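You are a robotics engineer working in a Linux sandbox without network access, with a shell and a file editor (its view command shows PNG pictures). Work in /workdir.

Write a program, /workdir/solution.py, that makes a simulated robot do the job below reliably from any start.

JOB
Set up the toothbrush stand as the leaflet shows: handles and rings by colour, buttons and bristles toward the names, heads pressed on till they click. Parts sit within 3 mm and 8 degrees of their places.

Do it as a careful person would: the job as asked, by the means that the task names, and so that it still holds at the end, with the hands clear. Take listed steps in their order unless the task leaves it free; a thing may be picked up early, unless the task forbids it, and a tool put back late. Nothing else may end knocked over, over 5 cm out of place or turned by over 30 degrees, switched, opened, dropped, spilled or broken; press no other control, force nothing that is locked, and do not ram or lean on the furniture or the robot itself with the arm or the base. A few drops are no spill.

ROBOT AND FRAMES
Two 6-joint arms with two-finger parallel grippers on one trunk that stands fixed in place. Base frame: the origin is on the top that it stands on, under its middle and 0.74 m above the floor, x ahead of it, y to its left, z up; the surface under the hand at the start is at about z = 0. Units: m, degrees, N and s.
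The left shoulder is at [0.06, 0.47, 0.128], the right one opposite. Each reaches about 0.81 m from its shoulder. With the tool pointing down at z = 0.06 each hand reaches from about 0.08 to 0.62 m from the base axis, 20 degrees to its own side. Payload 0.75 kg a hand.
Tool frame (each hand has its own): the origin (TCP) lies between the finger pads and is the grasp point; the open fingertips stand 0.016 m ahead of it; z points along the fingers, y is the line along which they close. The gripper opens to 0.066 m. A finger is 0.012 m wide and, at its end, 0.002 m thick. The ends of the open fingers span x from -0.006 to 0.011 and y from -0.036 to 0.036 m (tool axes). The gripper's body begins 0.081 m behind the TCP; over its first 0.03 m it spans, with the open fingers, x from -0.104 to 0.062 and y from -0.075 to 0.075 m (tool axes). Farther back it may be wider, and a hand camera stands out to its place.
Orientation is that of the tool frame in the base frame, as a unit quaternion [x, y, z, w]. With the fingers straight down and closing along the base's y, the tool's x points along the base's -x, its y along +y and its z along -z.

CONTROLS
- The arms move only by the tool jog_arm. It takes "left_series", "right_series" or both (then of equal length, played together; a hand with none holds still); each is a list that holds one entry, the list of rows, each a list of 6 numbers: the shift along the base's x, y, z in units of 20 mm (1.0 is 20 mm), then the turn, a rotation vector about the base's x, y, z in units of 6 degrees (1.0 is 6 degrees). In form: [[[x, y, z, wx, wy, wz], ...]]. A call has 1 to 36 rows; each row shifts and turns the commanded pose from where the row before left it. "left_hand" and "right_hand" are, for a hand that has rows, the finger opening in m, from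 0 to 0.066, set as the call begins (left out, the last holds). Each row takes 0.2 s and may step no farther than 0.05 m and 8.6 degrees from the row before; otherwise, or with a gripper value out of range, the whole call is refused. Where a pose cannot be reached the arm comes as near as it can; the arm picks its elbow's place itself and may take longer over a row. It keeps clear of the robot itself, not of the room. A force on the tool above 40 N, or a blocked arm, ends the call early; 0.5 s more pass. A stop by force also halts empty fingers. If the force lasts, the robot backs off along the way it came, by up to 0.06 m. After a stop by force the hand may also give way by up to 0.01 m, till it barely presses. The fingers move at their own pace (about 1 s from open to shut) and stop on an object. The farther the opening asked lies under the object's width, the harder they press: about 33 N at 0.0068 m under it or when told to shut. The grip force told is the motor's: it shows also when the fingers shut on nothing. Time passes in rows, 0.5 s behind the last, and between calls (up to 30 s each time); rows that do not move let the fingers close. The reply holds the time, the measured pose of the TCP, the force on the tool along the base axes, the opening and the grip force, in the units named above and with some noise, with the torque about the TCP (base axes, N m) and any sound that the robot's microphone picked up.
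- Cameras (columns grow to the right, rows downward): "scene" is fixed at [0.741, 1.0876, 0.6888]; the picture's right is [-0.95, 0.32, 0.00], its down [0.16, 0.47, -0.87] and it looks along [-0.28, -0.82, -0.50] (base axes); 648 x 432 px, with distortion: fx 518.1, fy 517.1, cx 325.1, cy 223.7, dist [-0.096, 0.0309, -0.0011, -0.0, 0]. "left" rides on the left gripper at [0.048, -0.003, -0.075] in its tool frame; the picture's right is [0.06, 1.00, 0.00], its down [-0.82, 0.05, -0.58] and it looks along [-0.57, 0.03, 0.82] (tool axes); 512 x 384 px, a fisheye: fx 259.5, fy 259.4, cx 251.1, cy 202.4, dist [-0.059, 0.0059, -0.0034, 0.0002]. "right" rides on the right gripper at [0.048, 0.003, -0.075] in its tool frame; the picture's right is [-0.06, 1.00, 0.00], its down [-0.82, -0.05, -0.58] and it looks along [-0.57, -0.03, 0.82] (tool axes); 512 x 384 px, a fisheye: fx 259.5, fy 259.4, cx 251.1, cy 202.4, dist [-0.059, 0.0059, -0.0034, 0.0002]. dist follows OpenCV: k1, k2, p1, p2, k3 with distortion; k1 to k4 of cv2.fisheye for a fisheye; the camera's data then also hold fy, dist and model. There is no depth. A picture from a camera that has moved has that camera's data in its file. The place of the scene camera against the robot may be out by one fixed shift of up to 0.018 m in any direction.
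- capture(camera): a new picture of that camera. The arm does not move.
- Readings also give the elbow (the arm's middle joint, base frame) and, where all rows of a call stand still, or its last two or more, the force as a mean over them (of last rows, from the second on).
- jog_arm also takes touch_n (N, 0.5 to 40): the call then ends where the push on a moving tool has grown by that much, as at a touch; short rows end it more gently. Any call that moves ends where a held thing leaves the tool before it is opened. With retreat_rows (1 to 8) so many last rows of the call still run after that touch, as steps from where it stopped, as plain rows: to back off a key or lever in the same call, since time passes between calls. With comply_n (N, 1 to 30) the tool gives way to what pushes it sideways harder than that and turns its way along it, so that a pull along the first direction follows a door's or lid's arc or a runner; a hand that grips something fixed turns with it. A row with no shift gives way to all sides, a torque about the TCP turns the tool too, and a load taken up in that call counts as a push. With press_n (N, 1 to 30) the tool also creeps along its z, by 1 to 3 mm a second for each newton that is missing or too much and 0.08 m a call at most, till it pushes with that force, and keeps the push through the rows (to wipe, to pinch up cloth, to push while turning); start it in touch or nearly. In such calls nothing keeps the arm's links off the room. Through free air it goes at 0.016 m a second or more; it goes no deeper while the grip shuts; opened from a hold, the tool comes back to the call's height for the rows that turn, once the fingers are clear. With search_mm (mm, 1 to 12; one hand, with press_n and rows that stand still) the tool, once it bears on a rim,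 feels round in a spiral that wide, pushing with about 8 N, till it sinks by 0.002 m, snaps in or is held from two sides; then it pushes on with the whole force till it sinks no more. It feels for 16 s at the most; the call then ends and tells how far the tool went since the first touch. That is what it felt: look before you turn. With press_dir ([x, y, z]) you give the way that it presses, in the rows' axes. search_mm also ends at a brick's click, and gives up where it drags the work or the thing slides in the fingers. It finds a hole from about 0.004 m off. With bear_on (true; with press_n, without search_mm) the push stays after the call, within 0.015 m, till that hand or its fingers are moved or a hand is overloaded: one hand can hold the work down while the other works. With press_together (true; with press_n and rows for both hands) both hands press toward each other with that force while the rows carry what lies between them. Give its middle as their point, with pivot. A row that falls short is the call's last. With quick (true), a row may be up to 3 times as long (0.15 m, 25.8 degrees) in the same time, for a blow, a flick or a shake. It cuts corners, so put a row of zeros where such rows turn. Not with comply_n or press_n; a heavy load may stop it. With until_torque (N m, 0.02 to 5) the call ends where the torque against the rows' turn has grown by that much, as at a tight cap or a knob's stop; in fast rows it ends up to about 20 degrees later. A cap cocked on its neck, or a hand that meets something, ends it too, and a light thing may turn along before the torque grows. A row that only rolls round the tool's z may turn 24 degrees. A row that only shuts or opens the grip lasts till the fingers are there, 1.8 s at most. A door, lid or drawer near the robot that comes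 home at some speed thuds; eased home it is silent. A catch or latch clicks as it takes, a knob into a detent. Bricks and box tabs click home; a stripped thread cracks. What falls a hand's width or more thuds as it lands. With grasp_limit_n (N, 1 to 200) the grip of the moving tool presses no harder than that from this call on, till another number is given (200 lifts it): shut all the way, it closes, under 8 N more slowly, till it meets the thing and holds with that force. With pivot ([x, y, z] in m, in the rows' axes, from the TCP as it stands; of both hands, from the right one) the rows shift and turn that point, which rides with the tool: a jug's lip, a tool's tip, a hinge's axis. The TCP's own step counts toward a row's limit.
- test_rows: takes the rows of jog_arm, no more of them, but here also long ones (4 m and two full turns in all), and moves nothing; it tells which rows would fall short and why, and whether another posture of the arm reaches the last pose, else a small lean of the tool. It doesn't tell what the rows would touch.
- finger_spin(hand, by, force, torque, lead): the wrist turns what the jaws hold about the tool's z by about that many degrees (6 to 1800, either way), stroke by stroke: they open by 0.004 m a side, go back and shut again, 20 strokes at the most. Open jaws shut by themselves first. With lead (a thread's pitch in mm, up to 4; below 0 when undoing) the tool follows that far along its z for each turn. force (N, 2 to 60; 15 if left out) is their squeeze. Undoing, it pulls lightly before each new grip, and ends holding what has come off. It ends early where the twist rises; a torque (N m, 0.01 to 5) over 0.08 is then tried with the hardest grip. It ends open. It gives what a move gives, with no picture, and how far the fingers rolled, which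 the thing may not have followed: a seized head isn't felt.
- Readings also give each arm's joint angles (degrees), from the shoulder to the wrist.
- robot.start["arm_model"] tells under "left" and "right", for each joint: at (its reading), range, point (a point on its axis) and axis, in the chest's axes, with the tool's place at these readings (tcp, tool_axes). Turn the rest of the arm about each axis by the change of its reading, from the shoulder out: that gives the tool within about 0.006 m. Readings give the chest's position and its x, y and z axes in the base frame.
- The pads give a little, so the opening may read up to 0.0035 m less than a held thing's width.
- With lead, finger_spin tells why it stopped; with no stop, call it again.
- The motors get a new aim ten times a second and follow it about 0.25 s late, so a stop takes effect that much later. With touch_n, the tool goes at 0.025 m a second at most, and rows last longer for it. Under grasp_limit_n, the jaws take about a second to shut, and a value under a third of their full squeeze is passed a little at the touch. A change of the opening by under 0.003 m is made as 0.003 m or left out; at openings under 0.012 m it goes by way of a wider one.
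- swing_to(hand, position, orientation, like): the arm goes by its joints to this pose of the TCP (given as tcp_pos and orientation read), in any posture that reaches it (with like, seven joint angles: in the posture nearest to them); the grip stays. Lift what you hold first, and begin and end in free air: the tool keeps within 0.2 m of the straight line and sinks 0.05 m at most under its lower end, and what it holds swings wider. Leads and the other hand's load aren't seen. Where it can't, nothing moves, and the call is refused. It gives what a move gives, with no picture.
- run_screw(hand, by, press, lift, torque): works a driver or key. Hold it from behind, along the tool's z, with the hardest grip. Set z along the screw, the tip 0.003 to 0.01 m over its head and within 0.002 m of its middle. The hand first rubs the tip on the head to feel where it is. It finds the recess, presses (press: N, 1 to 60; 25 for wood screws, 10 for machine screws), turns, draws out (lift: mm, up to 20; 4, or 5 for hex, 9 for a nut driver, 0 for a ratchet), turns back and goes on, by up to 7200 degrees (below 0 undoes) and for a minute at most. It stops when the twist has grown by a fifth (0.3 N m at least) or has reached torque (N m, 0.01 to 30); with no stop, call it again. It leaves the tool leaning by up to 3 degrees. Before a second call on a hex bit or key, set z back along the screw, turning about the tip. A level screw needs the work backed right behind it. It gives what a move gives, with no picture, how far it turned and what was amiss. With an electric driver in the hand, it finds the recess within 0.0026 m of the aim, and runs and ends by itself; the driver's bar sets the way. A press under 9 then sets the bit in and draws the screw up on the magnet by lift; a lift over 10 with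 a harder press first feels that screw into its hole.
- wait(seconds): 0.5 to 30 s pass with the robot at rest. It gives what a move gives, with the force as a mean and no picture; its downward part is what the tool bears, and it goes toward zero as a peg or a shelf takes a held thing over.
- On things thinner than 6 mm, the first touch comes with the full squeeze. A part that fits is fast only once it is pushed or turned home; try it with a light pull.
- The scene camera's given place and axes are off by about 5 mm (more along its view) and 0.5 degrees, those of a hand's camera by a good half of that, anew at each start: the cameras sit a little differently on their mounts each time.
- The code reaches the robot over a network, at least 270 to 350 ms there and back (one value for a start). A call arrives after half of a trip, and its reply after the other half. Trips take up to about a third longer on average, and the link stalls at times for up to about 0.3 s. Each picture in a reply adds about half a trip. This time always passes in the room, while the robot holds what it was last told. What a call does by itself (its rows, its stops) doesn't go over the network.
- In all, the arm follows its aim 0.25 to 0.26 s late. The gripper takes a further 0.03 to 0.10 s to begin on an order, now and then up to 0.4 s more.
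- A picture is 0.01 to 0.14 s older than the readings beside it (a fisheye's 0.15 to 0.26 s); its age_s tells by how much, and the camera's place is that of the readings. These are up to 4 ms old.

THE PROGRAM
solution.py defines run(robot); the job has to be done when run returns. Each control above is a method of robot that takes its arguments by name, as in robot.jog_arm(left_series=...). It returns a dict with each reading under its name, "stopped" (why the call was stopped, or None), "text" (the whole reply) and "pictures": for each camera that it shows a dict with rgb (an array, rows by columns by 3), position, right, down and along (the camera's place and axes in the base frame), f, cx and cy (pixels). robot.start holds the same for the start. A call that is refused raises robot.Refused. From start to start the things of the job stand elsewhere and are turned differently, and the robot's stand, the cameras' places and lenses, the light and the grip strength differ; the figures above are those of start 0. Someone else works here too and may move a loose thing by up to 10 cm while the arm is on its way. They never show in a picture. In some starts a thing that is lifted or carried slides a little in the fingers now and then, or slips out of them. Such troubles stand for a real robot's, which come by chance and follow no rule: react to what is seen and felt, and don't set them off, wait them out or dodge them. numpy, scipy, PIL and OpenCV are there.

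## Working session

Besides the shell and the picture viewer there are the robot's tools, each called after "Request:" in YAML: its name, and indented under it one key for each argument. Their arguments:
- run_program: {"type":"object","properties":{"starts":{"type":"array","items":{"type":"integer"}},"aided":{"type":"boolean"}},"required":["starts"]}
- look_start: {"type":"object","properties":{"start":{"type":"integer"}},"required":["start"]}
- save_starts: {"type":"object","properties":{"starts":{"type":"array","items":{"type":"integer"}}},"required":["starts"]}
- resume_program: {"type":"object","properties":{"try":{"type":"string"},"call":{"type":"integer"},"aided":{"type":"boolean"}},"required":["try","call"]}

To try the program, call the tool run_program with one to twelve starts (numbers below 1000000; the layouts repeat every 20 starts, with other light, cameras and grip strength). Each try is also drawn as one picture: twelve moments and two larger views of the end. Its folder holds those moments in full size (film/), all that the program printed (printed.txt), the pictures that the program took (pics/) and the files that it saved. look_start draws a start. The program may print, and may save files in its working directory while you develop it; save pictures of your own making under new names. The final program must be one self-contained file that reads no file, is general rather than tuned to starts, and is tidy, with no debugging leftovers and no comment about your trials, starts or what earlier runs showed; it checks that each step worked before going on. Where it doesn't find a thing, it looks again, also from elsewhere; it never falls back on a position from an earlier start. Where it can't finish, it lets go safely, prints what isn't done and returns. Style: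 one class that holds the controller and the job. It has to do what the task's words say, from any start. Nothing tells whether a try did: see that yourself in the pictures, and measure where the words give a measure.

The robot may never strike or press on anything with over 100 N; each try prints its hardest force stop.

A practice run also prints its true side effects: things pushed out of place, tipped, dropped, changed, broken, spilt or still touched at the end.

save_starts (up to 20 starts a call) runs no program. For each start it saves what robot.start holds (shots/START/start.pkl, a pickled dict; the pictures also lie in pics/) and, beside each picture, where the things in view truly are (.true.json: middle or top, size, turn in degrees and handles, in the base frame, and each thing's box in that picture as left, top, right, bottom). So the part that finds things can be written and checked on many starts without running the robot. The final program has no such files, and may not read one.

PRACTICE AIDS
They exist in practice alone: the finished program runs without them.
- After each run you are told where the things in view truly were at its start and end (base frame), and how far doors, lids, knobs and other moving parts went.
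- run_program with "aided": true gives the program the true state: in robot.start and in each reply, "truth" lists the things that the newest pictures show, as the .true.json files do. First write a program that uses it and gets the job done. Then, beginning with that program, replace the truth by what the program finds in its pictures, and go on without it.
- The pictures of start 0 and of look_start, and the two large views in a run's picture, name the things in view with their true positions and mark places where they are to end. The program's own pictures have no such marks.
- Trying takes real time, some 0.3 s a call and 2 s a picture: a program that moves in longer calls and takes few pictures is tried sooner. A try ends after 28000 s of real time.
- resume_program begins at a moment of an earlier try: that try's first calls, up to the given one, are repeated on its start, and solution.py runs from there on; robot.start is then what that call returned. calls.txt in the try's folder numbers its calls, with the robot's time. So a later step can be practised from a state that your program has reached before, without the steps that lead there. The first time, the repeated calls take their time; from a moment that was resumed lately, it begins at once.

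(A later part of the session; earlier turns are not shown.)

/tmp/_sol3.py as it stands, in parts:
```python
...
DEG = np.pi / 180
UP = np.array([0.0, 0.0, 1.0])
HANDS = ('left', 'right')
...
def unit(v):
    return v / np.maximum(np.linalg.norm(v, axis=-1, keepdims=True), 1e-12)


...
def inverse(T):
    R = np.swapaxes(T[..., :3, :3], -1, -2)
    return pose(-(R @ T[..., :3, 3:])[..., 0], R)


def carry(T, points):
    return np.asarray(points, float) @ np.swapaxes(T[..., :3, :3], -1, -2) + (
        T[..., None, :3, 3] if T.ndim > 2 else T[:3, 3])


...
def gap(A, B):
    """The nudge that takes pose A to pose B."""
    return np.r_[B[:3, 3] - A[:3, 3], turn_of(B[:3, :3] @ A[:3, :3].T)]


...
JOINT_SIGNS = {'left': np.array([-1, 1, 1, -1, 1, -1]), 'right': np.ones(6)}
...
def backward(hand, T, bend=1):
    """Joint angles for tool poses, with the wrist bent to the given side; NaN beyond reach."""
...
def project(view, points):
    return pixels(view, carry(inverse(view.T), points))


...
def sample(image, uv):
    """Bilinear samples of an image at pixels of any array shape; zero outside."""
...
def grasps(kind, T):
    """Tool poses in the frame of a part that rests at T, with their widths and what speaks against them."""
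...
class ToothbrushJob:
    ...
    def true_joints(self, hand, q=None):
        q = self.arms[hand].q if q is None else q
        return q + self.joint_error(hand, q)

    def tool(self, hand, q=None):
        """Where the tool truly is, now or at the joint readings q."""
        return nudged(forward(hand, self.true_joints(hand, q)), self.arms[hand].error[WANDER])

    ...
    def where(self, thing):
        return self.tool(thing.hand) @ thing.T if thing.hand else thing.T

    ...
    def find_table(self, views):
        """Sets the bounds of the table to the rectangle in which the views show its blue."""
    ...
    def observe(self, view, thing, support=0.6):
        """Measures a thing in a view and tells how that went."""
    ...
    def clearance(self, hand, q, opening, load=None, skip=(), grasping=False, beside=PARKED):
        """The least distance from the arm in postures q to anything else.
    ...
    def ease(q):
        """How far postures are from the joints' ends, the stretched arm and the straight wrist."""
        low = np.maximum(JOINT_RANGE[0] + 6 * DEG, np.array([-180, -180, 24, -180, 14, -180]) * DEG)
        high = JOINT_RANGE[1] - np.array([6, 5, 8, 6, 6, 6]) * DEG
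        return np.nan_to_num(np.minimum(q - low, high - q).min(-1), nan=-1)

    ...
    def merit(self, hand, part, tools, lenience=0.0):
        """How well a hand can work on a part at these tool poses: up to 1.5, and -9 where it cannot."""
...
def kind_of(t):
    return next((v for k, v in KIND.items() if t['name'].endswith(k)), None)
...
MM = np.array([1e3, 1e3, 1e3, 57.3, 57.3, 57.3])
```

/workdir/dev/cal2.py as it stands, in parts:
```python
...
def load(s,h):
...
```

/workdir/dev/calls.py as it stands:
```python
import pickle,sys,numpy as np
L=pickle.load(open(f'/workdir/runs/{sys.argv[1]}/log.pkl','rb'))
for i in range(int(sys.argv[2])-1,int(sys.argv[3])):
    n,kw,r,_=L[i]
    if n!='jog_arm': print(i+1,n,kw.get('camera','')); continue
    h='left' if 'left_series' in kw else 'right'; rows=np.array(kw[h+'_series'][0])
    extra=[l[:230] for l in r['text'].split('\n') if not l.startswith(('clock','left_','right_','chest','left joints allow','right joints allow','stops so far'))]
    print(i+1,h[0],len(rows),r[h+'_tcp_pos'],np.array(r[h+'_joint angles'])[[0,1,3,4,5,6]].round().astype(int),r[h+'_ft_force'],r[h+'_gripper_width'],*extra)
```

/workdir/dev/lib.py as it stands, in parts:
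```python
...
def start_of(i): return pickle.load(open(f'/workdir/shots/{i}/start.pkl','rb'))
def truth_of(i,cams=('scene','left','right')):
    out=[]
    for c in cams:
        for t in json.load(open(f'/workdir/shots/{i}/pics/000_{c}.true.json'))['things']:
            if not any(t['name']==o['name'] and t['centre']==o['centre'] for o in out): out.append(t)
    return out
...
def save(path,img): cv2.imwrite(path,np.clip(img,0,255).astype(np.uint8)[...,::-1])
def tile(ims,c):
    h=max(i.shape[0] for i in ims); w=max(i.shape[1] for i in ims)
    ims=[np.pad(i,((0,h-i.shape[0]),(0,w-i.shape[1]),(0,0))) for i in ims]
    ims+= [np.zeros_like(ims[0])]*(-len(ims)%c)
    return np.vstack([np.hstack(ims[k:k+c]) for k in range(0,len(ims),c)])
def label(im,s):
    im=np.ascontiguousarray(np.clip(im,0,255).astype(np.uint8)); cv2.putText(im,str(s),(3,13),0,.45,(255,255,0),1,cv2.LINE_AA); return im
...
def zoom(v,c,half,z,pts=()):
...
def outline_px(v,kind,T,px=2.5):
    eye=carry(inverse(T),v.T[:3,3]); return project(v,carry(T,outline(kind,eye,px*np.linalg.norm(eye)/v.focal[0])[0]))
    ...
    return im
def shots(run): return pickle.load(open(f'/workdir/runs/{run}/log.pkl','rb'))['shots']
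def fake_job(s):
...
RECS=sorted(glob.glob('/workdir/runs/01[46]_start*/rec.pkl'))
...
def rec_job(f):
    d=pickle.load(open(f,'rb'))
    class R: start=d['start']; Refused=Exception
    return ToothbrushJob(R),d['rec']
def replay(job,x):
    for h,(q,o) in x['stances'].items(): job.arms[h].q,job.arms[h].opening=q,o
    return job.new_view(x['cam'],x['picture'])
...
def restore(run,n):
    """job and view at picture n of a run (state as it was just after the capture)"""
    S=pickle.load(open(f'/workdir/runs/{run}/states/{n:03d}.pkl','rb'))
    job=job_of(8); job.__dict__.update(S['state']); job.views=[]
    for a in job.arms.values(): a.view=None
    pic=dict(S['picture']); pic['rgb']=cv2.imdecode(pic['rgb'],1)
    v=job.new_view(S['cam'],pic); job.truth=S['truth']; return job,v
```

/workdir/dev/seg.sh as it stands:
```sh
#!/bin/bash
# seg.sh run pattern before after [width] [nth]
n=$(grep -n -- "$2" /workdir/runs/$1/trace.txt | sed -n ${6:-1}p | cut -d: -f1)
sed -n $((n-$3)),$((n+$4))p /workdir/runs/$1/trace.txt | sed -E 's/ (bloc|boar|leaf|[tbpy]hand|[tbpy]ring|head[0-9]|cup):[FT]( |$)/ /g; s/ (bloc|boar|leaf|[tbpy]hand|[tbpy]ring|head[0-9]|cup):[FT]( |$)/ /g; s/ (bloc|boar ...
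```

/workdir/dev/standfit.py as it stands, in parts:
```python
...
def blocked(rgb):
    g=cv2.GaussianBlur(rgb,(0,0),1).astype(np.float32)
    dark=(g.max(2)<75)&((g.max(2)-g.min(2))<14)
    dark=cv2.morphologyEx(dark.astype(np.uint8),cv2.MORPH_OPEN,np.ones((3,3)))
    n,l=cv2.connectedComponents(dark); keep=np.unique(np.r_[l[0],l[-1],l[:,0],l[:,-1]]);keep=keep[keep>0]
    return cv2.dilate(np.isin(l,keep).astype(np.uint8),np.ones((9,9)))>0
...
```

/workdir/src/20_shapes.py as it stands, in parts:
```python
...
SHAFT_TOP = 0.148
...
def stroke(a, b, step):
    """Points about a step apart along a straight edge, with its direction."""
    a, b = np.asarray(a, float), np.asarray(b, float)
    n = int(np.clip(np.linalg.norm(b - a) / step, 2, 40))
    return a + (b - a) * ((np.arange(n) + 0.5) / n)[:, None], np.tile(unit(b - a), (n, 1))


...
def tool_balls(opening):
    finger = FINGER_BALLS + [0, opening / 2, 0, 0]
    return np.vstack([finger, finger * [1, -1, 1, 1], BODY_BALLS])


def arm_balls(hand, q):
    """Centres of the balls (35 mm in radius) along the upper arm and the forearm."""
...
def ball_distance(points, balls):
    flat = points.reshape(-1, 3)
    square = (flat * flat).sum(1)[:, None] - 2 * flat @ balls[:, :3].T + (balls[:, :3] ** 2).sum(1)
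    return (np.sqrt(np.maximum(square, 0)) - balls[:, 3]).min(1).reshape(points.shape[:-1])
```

```bash
cd /workdir && sed -i "s/'stops so far'))/'stops so far', 'hardest press'))/" dev/aid.py dev/calls.py && sed -i 's/| sed -E/| grep -v "TEXT [0-9]* ..hardest" | sed -E/' dev/seg.sh && dev/seg.sh 018_start28 "plan head1 right" -23 42 200; python3 dev/calls.py 018_start28 219 224 | cut -c1-150;  python3 dev/calls.py 018_start22 526 530 | cut -c1-150; python3 dev/calls.py 018_start22 393 397 | cut -c1-150
cat > /tmp/b.py <<'E'
exec(open('/workdir/dev/lib.py').read())
ims=[]
for run,n in (('018_start22',116),('018_start22',117),('018_start22',119),('018_start28',111),('018_start28',112),('018_start28',113)):
    job,v=restore(run,n); ims.append(label(v.image,n))
save('/tmp/a.png',tile(ims,3))
E
OMP_NUM_THREADS=1 python3 /tmp/b.py
```

```text
219 r 17 [0.0348, -0.1365, 0.0402] [117  22 113 -42  78 133] [0.2, 1.4, 2.1] 0.066
220 capture right
221 r 36 [0.0494, -0.2996, 0.5381] [ 61 -38  69  28 100  60] [-0.2, 0.1, -5.2] 0.066 right hand out of reach, approached as far as the arm can: row 27
222 r 36 [0.2836, -0.4213, 0.418] [ 15 -24  77  -3 110  20] [2.3, 1.3, 6.3] 0.066
223 r 3 [0.2838, -0.4213, 0.4176] [ 15 -25  77  -3 110  20] [2.8, 2.1, 6.2] 0.066
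224 r 36 [0.25, -0.3815, 0.4318] [ 25 -18  66   0 126  39] [-1.8, -2.8, -7.8] 0.066 right hand out of reach, approached as far as the arm can: row 7 (
526 capture left
527 l 20 [0.1152, 0.0414, 0.2103] [ 92  32  53 -22 119  87] [-0.4, -2.8, 4.0] 0.0099
528 capture left
529 l 27 [0.1732, 0.001, 0.2733] [ 78  42  16  -6 126 122] [-2.0, 7.5, -3.0] 0.0099 left hand out of reach, approached as far as the arm can: row 11 (
530 l 36 [0.1728, 0.0008, 0.2734] [ 78  42  16  -6 127 122] [-1.5, 4.4, -1.9] 0.0099 left hand out of reach, approached as far as the arm can: row 1 (
393 l 5 [0.1142, -0.1569, 0.1613] [ 74  30  79  68  39 -84] [-1.7, 3.1, 14.8] 0.0158
394 l 5 [0.1148, -0.1575, 0.1625] [ 74  30  80  71  38 -87] [2.2, -7.5, 16.0] 0.0158
395 l 5 [0.1138, -0.1568, 0.1621] [ 74  30  80  70  38 -86] [-1.8, 4.5, 16.3] 0.0158
396 l 11 [0.114, -0.1573, 0.1621] [ 74  30  79  70  38 -86] [-0.3, 5.1, 21.0] 0.0158
397 l 5 [0.1139, -0.1578, 0.1622] [ 74  31  79  70  38 -87] [-1.1, 2.4, 17.0] 0.0158dev/seg.sh: line 4: n--23: arithmetic syntax error in expression (error token is "23")
```

View /tmp/a.png

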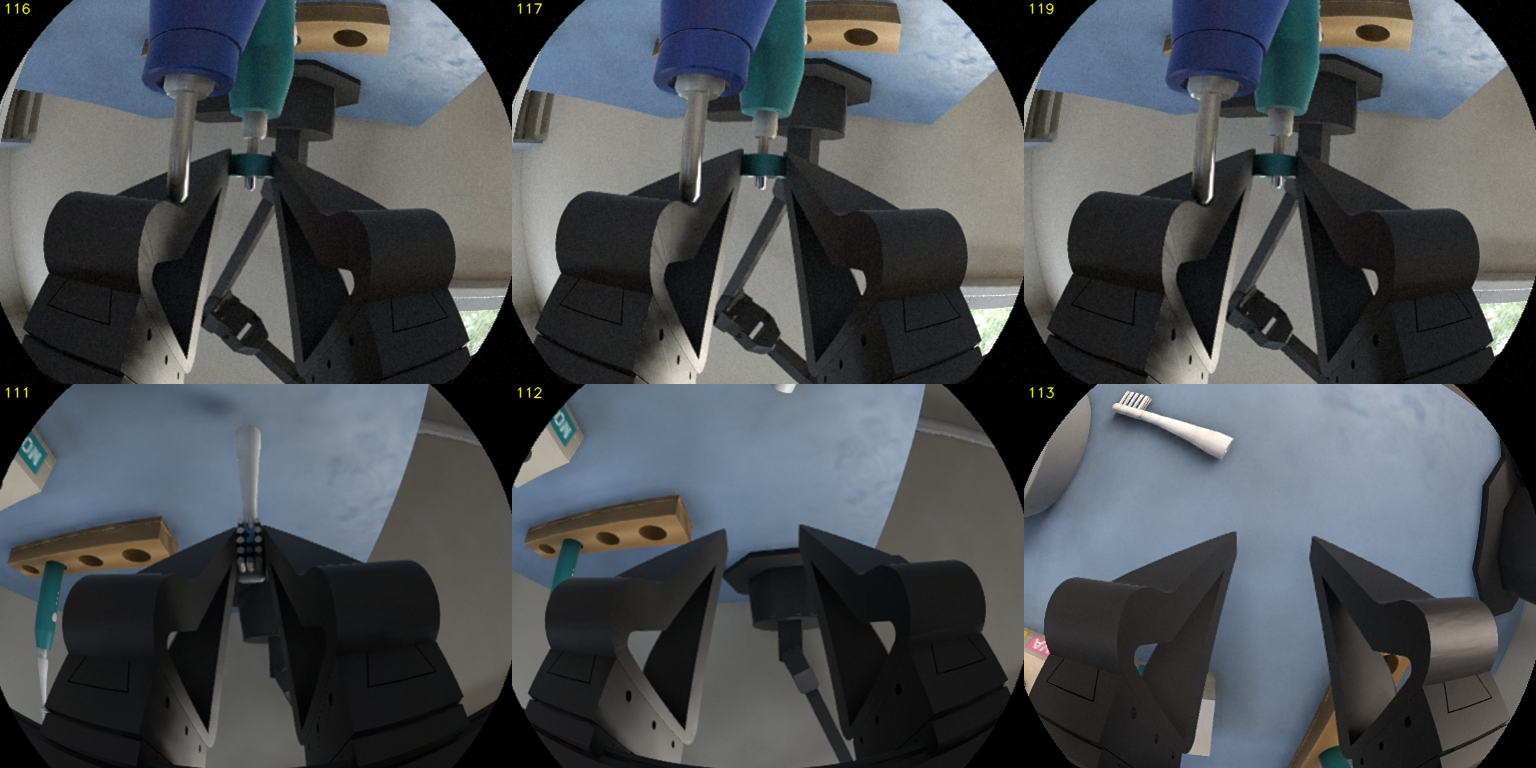

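```bash
cd /workdir && cat > /tmp/b.py <<'E'
exec(open('/workdir/dev/lib.py').read())
job,v=restore('018_start22',117)
tip=carry(job.handles[1].T,SHAFT_TOP*UP); loc=carry(inverse(job.tool('left')),tip); print('tip in tool',loc*1e3,'opening',job.arms['left'].opening, 'model dist',ball_distance(loc[None],tool_balls(job.arms['left'].opening))*1e3)
ims=[]
for run,n,k in (('018_start28',108,1),('018_start28',109,1),('018_start28',110,1),('018_start28',111,1),('018_start30',173,1),('018_start30',185,2),('018_start30',195,3),('018_start30',132,0)):
    job,v=restore(run,n); h=job.heads[k]; T0=job.where(h); job.observe(v,h); T=job.where(h)
    print(n,(gap(T0,T)*MM).round(1),np.round(h.report,2))
    ims.append(label(zoom(v,project(v,carry(T,.048*UP)),(32,78),6,[(outline_px(v,'head',T0,3),(255,0,0)),(outline_px(v,'head',T,3),(0,255,0))]),n))
save('/tmp/a.png',np.clip(tile(ims[:4]+ims[4:],4)[:, :, :]*1.2,0,255))
E
OMP_NUM_THREADS=1 python3 /tmp/b.py; python3 -c "
import cv2; a=cv2.imread('/tmp/a.png'); cv2.imwrite('/tmp/a.png',cv2.resize(a,None,fx=.8,fy=.8,interpolation=cv2.INTER_AREA))"
```

```text
tip in tool [ 21.3549 -14.8135 -39.6342] opening 0.0158 model dist [3.7859]
108 [ 0.   0.   0.1  0.  -0.   0. ] [  0.52   0.99   0.83 125.     1.24]
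109 [ 1.2  0.6 -0.8  0.5 -1.1 -0. ] [ 0.35  0.99  0.87 90.    1.58]
110 [-0.5 -0.  -0.2  0.3  0.4 -0. ] [ 0.8   0.8   0.81 84.    4.58]
111 [-0.1 -0.1  0.1  0.1  0.  -0.1] [ 0.76  0.68  0.83 83.    2.46]
173 [-0.1  0.   0.1  0.   0.1 -0. ] [ 0.82  0.96  0.9  97.    0.57]
185 [ 0.   0.   0.  -0.  -0.  -0.1] [ 0.81  0.91  0.88 95.    1.06]
195 [-0.1  0.   0.2  0.   0.1  0. ] [ 0.8   0.99  0.83 86.    2.44]
132 [-0.1  0.  -0.   0.   0.2 -0. ] [  0.73   0.57   0.92 112.     2.71]
```

View /tmp/a.png

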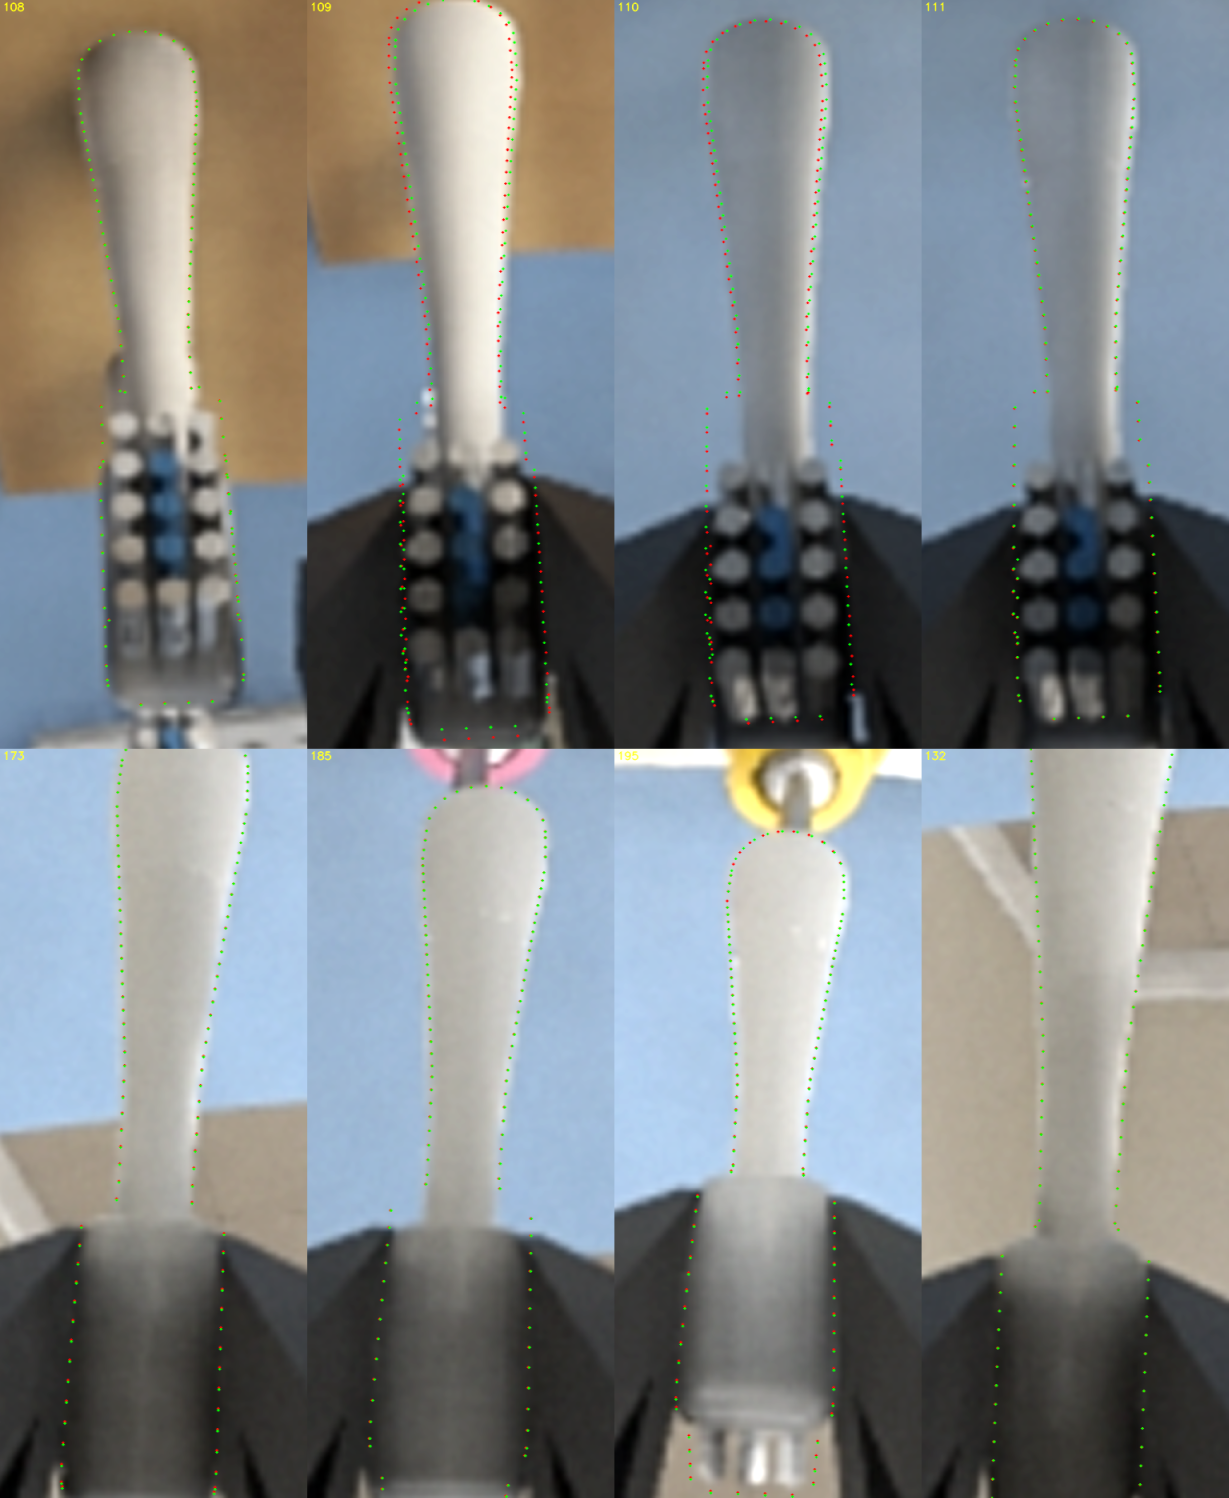

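```bash
cd /workdir && cat > /tmp/b.py <<'E'
exec(open('/workdir/dev/lib.py').read())
job,v=restore('018_start28',20); print(job.table)
L=pickle.load(open('runs/018_start28/log.pkl','rb'))
for i,(n,kw,r,_) in enumerate(L):
    if r.get('stopped') and 'upper arm' in r['stopped']:
        q=np.array(r['left_joint angles'])[[0,1,3,4,5,6]]*JOINT_SIGNS['left']*DEG
        print(i+1,(q/DEG).round(),arm_balls('left',job.true_joints('left',q))[[4,5]].round(3).tolist(),r['left_elbow'],r['stopped'][28:110])
print([ (t['name'],t['centre'],t['size']) for t in truth_of(8) if not kind_of(t)])
job,v=restore('018_start28',116)
h=job.heads[1]; print(h.T.round(3),h.lost,h.fits)
G,w,a=grasps('head',h.T)
for hand in HANDS: print(hand,job.merit(hand,h,h.T@G).round(1),(job.ease(backward(hand,h.T@G))/DEG).round(),job.clearance(hand,backward(hand,h.T@G),.03,skip=[h],grasping=True).round(3))
ims=[label(restore('018_start28',n)[1].image,n) for n in (3,4,7)]
save('/tmp/a.png',tile(ims,3))
E
OMP_NUM_THREADS=1 python3 /tmp/b.py
```

```text
[[-0.07 -0.68]
 [ 0.64  0.61]]
54 [-68. -33. 141.  31.  47. -52.] [[0.001, 0.621, 0.38], [0.019, 0.575, 0.412]] [0.016, 0.5771, 0.4111] ): the arm was blocked (upper arm on something outside); the commanded pose is now
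55 [-62. -34. 134.  19.  49. -42.] [[-0.016, 0.617, 0.378], [0.007, 0.573, 0.411]] [0.0041, 0.5739, 0.4104] ): the arm was blocked (upper arm on something outside); the commanded pose is now
58 [-56. -35. 143.  18.  29. -45.] [[-0.033, 0.612, 0.375], [-0.007, 0.571, 0.409]] [-0.01, 0.572, 0.4079] : the arm was blocked (upper arm on something outside); the commanded pose is now 
59 [-56. -35. 150.  37.  26. -64.] [[-0.033, 0.612, 0.375], [-0.006, 0.571, 0.409]] [-0.01, 0.573, 0.4081] : the arm was blocked (upper arm on something outside); the commanded pose is now 
60 [-56. -35. 144.  29.  32. -54.] [[-0.033, 0.612, 0.375], [-0.007, 0.571, 0.409]] [-0.01, 0.573, 0.4081] : the arm was blocked (upper arm on something outside); the commanded pose is now 
61 [-56. -35. 138.  25.  39. -49.] [[-0.033, 0.612, 0.375], [-0.007, 0.571, 0.409]] [-0.0101, 0.5717, 0.408] : the arm was blocked (upper arm on something outside); the commanded pose is now 
62 [-56. -35. 147.  29.  28. -49.] [[-0.033, 0.612, 0.375], [-0.007, 0.571, 0.409]] [-0.01, 0.5729, 0.4081] : the arm was blocked (upper arm on something outside); the commanded pose is now 
63 [-56. -35. 146.  30.  32. -43.] [[-0.033, 0.612, 0.375], [-0.006, 0.571, 0.409]] [-0.0089, 0.5731, 0.408] : the arm was blocked (upper arm on something outside); the commanded pose is now 
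64 [-56. -35. 141.  26.  38. -38.] [[-0.033, 0.612, 0.375], [-0.006, 0.571, 0.409]] [-0.009, 0.5719, 0.408] : the arm was blocked (upper arm on something outside); the commanded pose is now 
65 [-56. -35. 134.  22.  45. -33.] [[-0.033, 0.612, 0.375], [-0.006, 0.571, 0.409]] [-0.009, 0.5719, 0.408] : the arm was blocked (upper arm on something outside); the commanded pose is now 
68 [-46. -38. 123.   3.  56. -23.] [[-0.067, 0.603, 0.365], [-0.035, 0.569, 0.401]] [-0.0381, 0.57, 0.4002] ): the arm was blocked (upper arm on something outside); the commanded pose is now
72 [-40. -42. 119.   2.  41. -18.] [[-0.09, 0.598, 0.354], [-0.056, 0.569, 0.393]] [-0.0591, 0.569, 0.3921] : the arm was blocked (upper arm on something outside); the commanded pose is now 
73 [-42. -40. 128.   7.  36. -24.] [[-0.079, 0.6, 0.36], [-0.046, 0.569, 0.398]] [-0.0489, 0.5691, 0.3959] : the arm was blocked (upper arm on something outside); the commanded pose is now 
74 [-47. -38. 129.  12.  42. -27.] [[-0.063, 0.604, 0.366], [-0.031, 0.569, 0.403]] [-0.034, 0.57, 0.4009] : the arm was blocked (upper arm on something outside); the commanded pose is now 
77 [-47. -38. 124.  25.  53. -48.] [[-0.061, 0.605, 0.367], [-0.029, 0.57, 0.403]] [-0.032, 0.5703, 0.402] ): the arm was blocked (upper arm on something outside); the commanded pose is now
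80 [-47. -38. 102.   5.  71. -25.] [[-0.06, 0.604, 0.368], [-0.029, 0.569, 0.404]] [-0.032, 0.5692, 0.4019] ): the arm was blocked (upper arm on something outside); the commanded pose is now
[]
[[ 0.01   0.88  -0.475  0.029]
 [ 0.035 -0.475 -0.879  0.142]
 [-0.999 -0.008 -0.036  0.006]
 [ 0.     0.     0.     1.   ]] False 2
left [-9. -9. -9. -9. -9. -9. -9. -9. -9. -9. -9. -9. -9. -9.] [  3.   2.   0. -45. -49. -52. -52. -52. -49. -44.   0.  16.  32.  42.] [-0.036 -0.029 -0.043 -0.139 -0.181 -0.212 -0.232 -0.216 -0.185 -0.157 -0.043 -0.034 -0.04  -0.019]
right [-9. -9. -9. -9. -9. -9. -9. -9. -9. -9. -9. -9. -9. -9.] [ 26.  19.  26.  -8. -18. -32. -57. -35. -20.  -9.  25.  19.  26.  21.] [-0.037 -0.029 -0.043 -0.139 -0.181 -0.212 -1.    -0.216 -0.185 -0.157 -0.043 -0.034 -0.04  -0.027]
```

View /tmp/a.png

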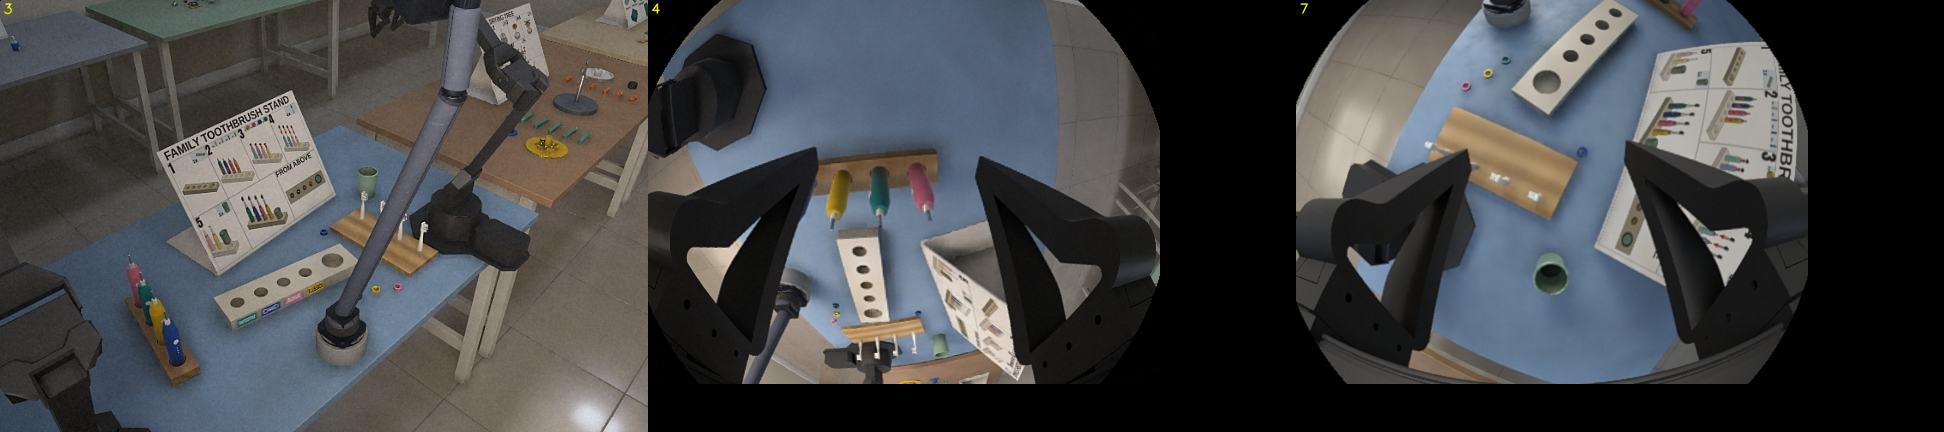

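```bash
cd /workdir && cat > /tmp/b.py <<'E'
exec(open('/workdir/dev/lib.py').read())
print(start_of(8)['pictures']['scene']['position'])
c=[]
for n in range(1,60):
    S=pickle.load(open(f'/workdir/runs/018_start28/states/{n:03d}.pkl','rb')); p=S['picture']
    d=np.array([0,.66,.2])-p['position']; c.append((unit(d)@p['along'],n))
c.sort(reverse=True); ims=[]
for _,n in c[:6]:
    job,v=restore('018_start28',n)
    pts=[(project(v,stroke([-.2,y,0],[.7,y,0],.02)[0]),col) for y,col in ((.55,(0,255,0)),(.61,(255,0,0)),(.67,(255,255,0)))]
    ims.append(label(zoom(v,(256,192),(256,192),1,pts)*1.2,n))
save('/tmp/a.png',tile(ims,3))
E
OMP_NUM_THREADS=1 python3 /tmp/b.py
```

```text
[-0.4229  0.5524  0.8344]
```

View /tmp/a.png

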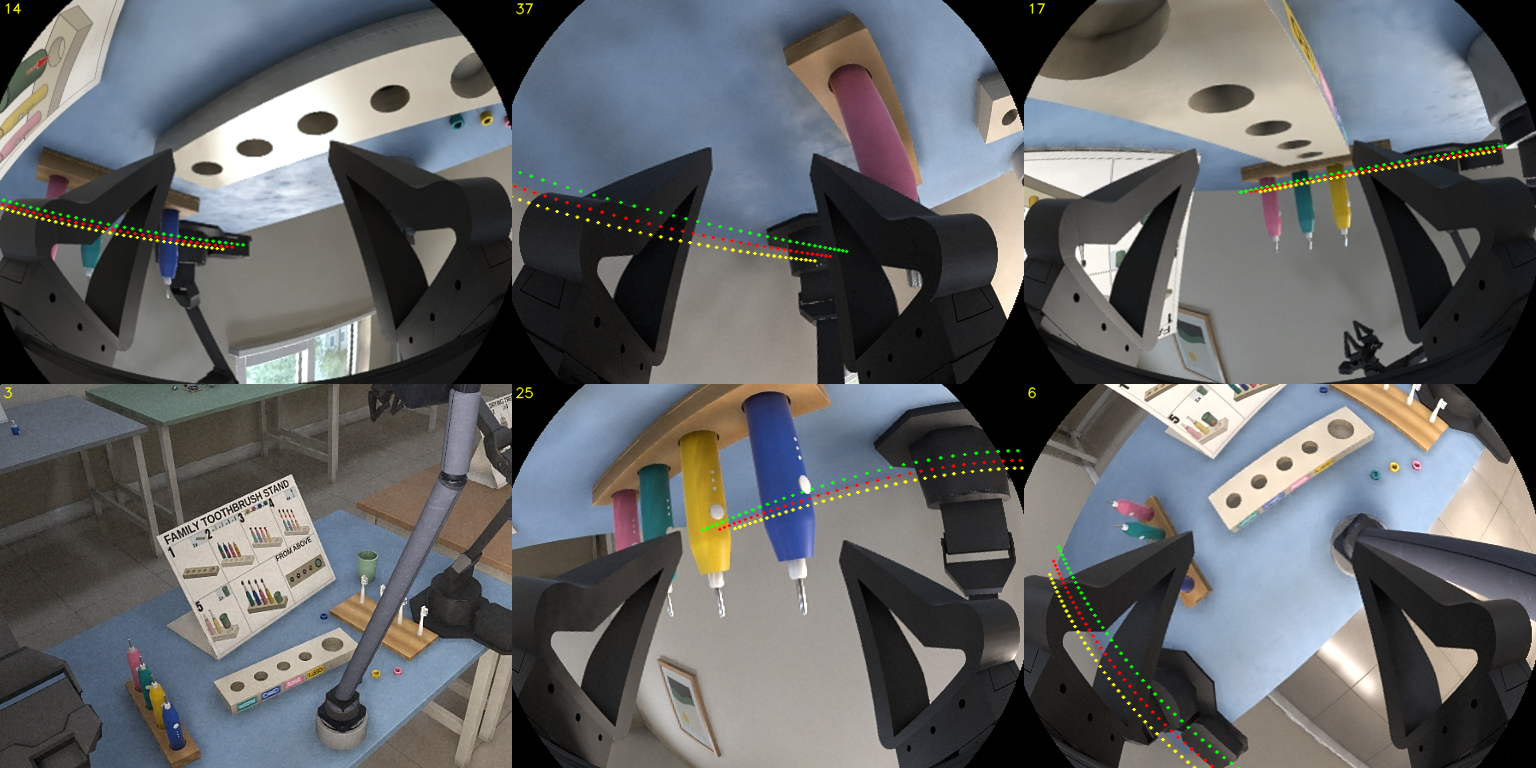

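```bash
cd /workdir && cat > /tmp/b.py <<'E'
exec(open('/workdir/dev/lib.py').read())
g=np.stack(np.meshgrid(np.arange(.8,-.3,-.004),np.arange(.85,.3,-.004),[0],indexing='ij'),-1)[:,:,0]
ims=[]
for n in (1,4,5,6,10,11,14,19,20,25,30,37):
    job,v=restore('018_start28',n); uv=project(v,g); im=sample(v.image,uv)*(sample(1-v.blocked.astype(np.float32),uv)>.5)[...,None]*1.3
    for y,c in ((.575,(0,255,0)),(.655,(255,0,0))): im[::6,int((.85-y)/.004)]=c
    ims.append(label(im,n))
save('/tmp/a.png',cv2.resize(tile(ims,12),None,fx=1,fy=1))
E
OMP_NUM_THREADS=1 python3 /tmp/b.py; grep -l "upper arm\|forearm" runs/*/printed.txt runs/*/trace.txt runs/*/calls.txt 2>/dev/null
```

```text
runs/004_start10/printed.txt
runs/006_start11/printed.txt
runs/008_start11/printed.txt
runs/006_start11/trace.txt
runs/018_start28/trace.txt
```

View /tmp/a.png

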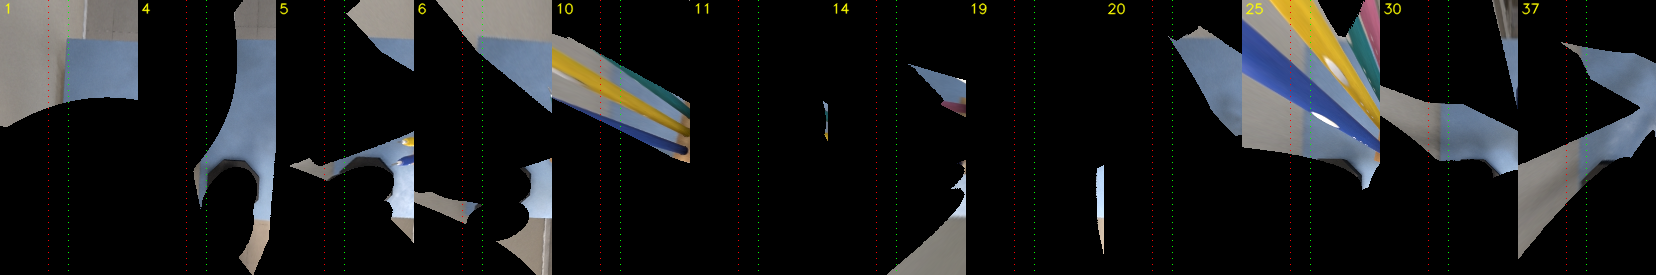

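```bash
cd /workdir && grep -h -B1 -A1 "upper arm" runs/004_start10/printed.txt runs/008_start11/printed.txt | cut -c1-260 | head -12; cat > /tmp/b.py <<'E'
exec(open('/workdir/dev/lib.py').read())
for run in ('004_start10','006_start11','008_start11'):
    try: L=pickle.load(open(f'runs/{run}/log.pkl','rb'))
    except Exception as e: print(run,e); continue
    if isinstance(L,dict): L=L.get('log',[])
    for i,x in enumerate(L):
        r=x[2]
        if r.get('stopped') and 'arm on' in r['stopped']:
            h='left' if 'left' in r['stopped'] else 'right'
            q=np.array(r[h+'_joint angles'])[[0,1,3,4,5,6]]*JOINT_SIGNS[h]*DEG
            print(run,i+1,h,(q/DEG).round(),arm_balls(h,q)[[4,5]].round(3).tolist())
for s in (20,22,28,30): print(s,restore(f'018_start{s}',20)[0].table.tolist())
for f in RECS:
    job,rec=rec_job(f); V=[replay(job,x) for x in rec]; job.find_table(V); print(f.split('/')[-2],job.table.round(2).tolist())
E
OMP_NUM_THREADS=1 python3 /tmp/b.py
```

```text
right joints allow a turn about the tool's z of: [20.0, -320.0]
the right upper arm leant on something, up to 8 N
chest position: [-0.0, -0.0, 0.1278]
--
left joints allow a turn about the tool's z of: [190.0, -150.0]
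the left upper arm leant on something, up to 34 N
chest position: [0.0001, 0.0001, 0.128]
--
stops so far: 1
stopped in row 6 (left hand): the arm was blocked (upper arm on something outside); the commanded pose is now the measured oneTraceback (most recent call last):
  File "/tmp/b.py", line 7, in <module>
    r=x[2]
      ~^^^
KeyError: 2
```

```bash
cd /workdir && grep -h -B16 "upper arm" runs/004_start10/printed.txt | grep -E "right_(joint|elbow)|upper" | head -6; grep -h -B22 "upper arm" runs/008_start11/printed.txt | grep -E "left_(joint|elbow)|upper" | head -12;  grep -h -B22 "upper arm" runs/006_start11/printed.txt | grep -E "left_(joint|elbow)|upper" | head -6; cat > /tmp/b.py <<'E'
exec(open('/workdir/dev/lib.py').read())
for s in (20,22,28,30): print(s,restore(f'018_start{s}',20)[0].table.round(2).tolist())
for f in RECS:
    job,rec=rec_job(f); V=[replay(job,x) for x in rec]; job.find_table(V); print(f.split('/')[-2],job.table.round(2).tolist())
E
OMP_NUM_THREADS=1 python3 /tmp/b.py
```

```text
right_joint angles: [54.1, 63.6, 0.0, 21.0, -4.5, 101.3, 147.8]
right_elbow: [0.233, -0.2311, 0.208]
the right upper arm leant on something, up to 8 N
left_joint angles: [92.6, -34.2, 0.0, 123.8, -4.1, 66.1, 19.2]
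left_elbow: [0.065, 0.5889, 0.4101]
the left upper arm leant on something, up to 34 N
stopped in row 6 (left hand): the arm was blocked (upper arm on something outside); the commanded pose is now the measured one
<run_path>.Setback: the left arm was stopped: stopped in row 6 (left hand): the arm was blocked (upper arm on something outside); the commanded pose is now the measured one
20 [[-0.03, -0.71], [0.67, 0.59]]
22 [[-0.39, -0.66], [0.32, 0.64]]
28 [[-0.07, -0.68], [0.64, 0.61]]
30 [[-0.05, -0.6], [0.66, 0.69]]
014_start20 [[-0.06, -0.72], [0.66, 0.63]]
014_start21 [[-0.07, -0.62], [0.66, 0.73]]
014_start22 [[-0.36, -0.65], [0.34, 0.65]]
014_start36 [[-0.06, -0.68], [0.63, 0.65]]
016_start24 [[-0.4, -0.66], [0.31, 0.76]]
016_start25 [[-0.05, -0.72], [0.68, 0.59]]
016_start31 [[-0.08, -0.75], [0.66, 0.59]]
016_start32 [[-0.08, -0.64], [0.62, 0.74]]
016_start35 [[-0.05, -0.72], [0.63, 0.61]]
```

```bash
cd /workdir && cat dev/sub.py dev/t_plan.py && grep -n "ease(" src/*.py | cut -c1-150
```

```text
def sub(f,a,b):
    f=f if f.startswith('/') else '/workdir/'+f
    s=open(f).read(); assert s.count(a)==1,(f,s.count(a),a); open(f,'w').write(s.replace(a,b))
def between(f,a,b,new):
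    f='/workdir/'+f; s=open(f).read(); i=s.index(a); j=s.index(b,i+1) if b else len(s); open(f,'w').write(s[:i]+new+s[j:])
exec(open('/workdir/dev/lib.py').read())
def true_job(i):
    job=job_of(i); job.ceiling=0; job.table=np.array([[-.1,-.59],[.72,.59]])
    for h in HANDS: job.arms[h].q=PARKED.copy()
    free=list(job.things)
    for o in sorted(true_things(i),key=lambda o:o.kind=='ring'):
        t=next(t for t in free if t.name==o.name); free.remove(t); job.reset(t,o.T,np.zeros(6)); t.facing=t.fits=2
        if t.kind=='ring':
            r=[x for x in LT[i] if x['name'].startswith(t.hue+' marker')][0]
            if 5<r['tilt']<170: t.T=job.resting('ring',np.array([[*r['centre'][:2],{2:yaw_of(job.board.T),4:yaw_of(job.board.T)+np.pi/2,15:yaw_of(job.board.T),5:yaw_of(job.board.T)+2.2}[i],r['tilt']*DEG,0]]))[0]
    return job
def desc(part,p):
    z=p.G[:3,2]; pitch=np.arccos(-z[2])*(-1 if p.G[2,0]>0 else 1)
    return '%s%s%d%s(%.2f)'%(p.hand[0].upper(),'' if p.final else '>',round(pitch/DEG),'c'*int(p.width==.0086),p.worth)
if __name__=='__main__':
  for i in map(int,sys.argv[1:]):
    job=true_job(i); t0=time.time(); out=[]
    near=min(HANDS,key=lambda h:np.linalg.norm(SHOULDER[h]-job.stand.T[:3,3]))
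    order=sorted(range(4),key=lambda k:-np.linalg.norm(job.goal(job.handles[k])[:3,3]-SHOULDER[near]))
    for k,hd in zip(order,job.heads): hd.holder,hd.seat=job.handles[k],HEAD_SEAT*UP
    for part in [job.handles[k] for k in order]+[job.rings[k] for k in order]+job.heads+[job.cup]:
        s=part.kind[0]+':'
        for n in range(4):
            try: p=job.plan(part)
            except Setback: s+='NONE'; break
            s+=desc(part,p); part.T=upright(p.target[:3,3]*[1,1,0],yaw_of(p.target))
            if p.final: break
        job.reset(part,job.goal(part),np.zeros(6),base=part.holder); out.append(s)
    print(i,'%.0fs'%(time.time()-t0),*out,flush=True)
src/50_motion.py:49:    def ease(q):
src/50_motion.py:81:                if self.ease(above) > -4 * DEG:
src/50_motion.py:210:        if self.ease(goal) < -5 * DEG:
src/55_looking.py:46:        order = np.flatnonzero((self.ease(q) > 0) & (worth.sum(1) > 0))
src/55_looking.py:73:        ease = self.ease(backward(hand, np.array(lifted)))
src/60_planning.py:23:        ease = np.minimum(self.ease(q), self.ease(above)) + max(lenience, 3 * DEG * (part.hand == hand))
src/70_handling.py:17:        if self.ease(high) > 0 and self.clearance(hand, high, arm.opening)[0] > 0.012:
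```

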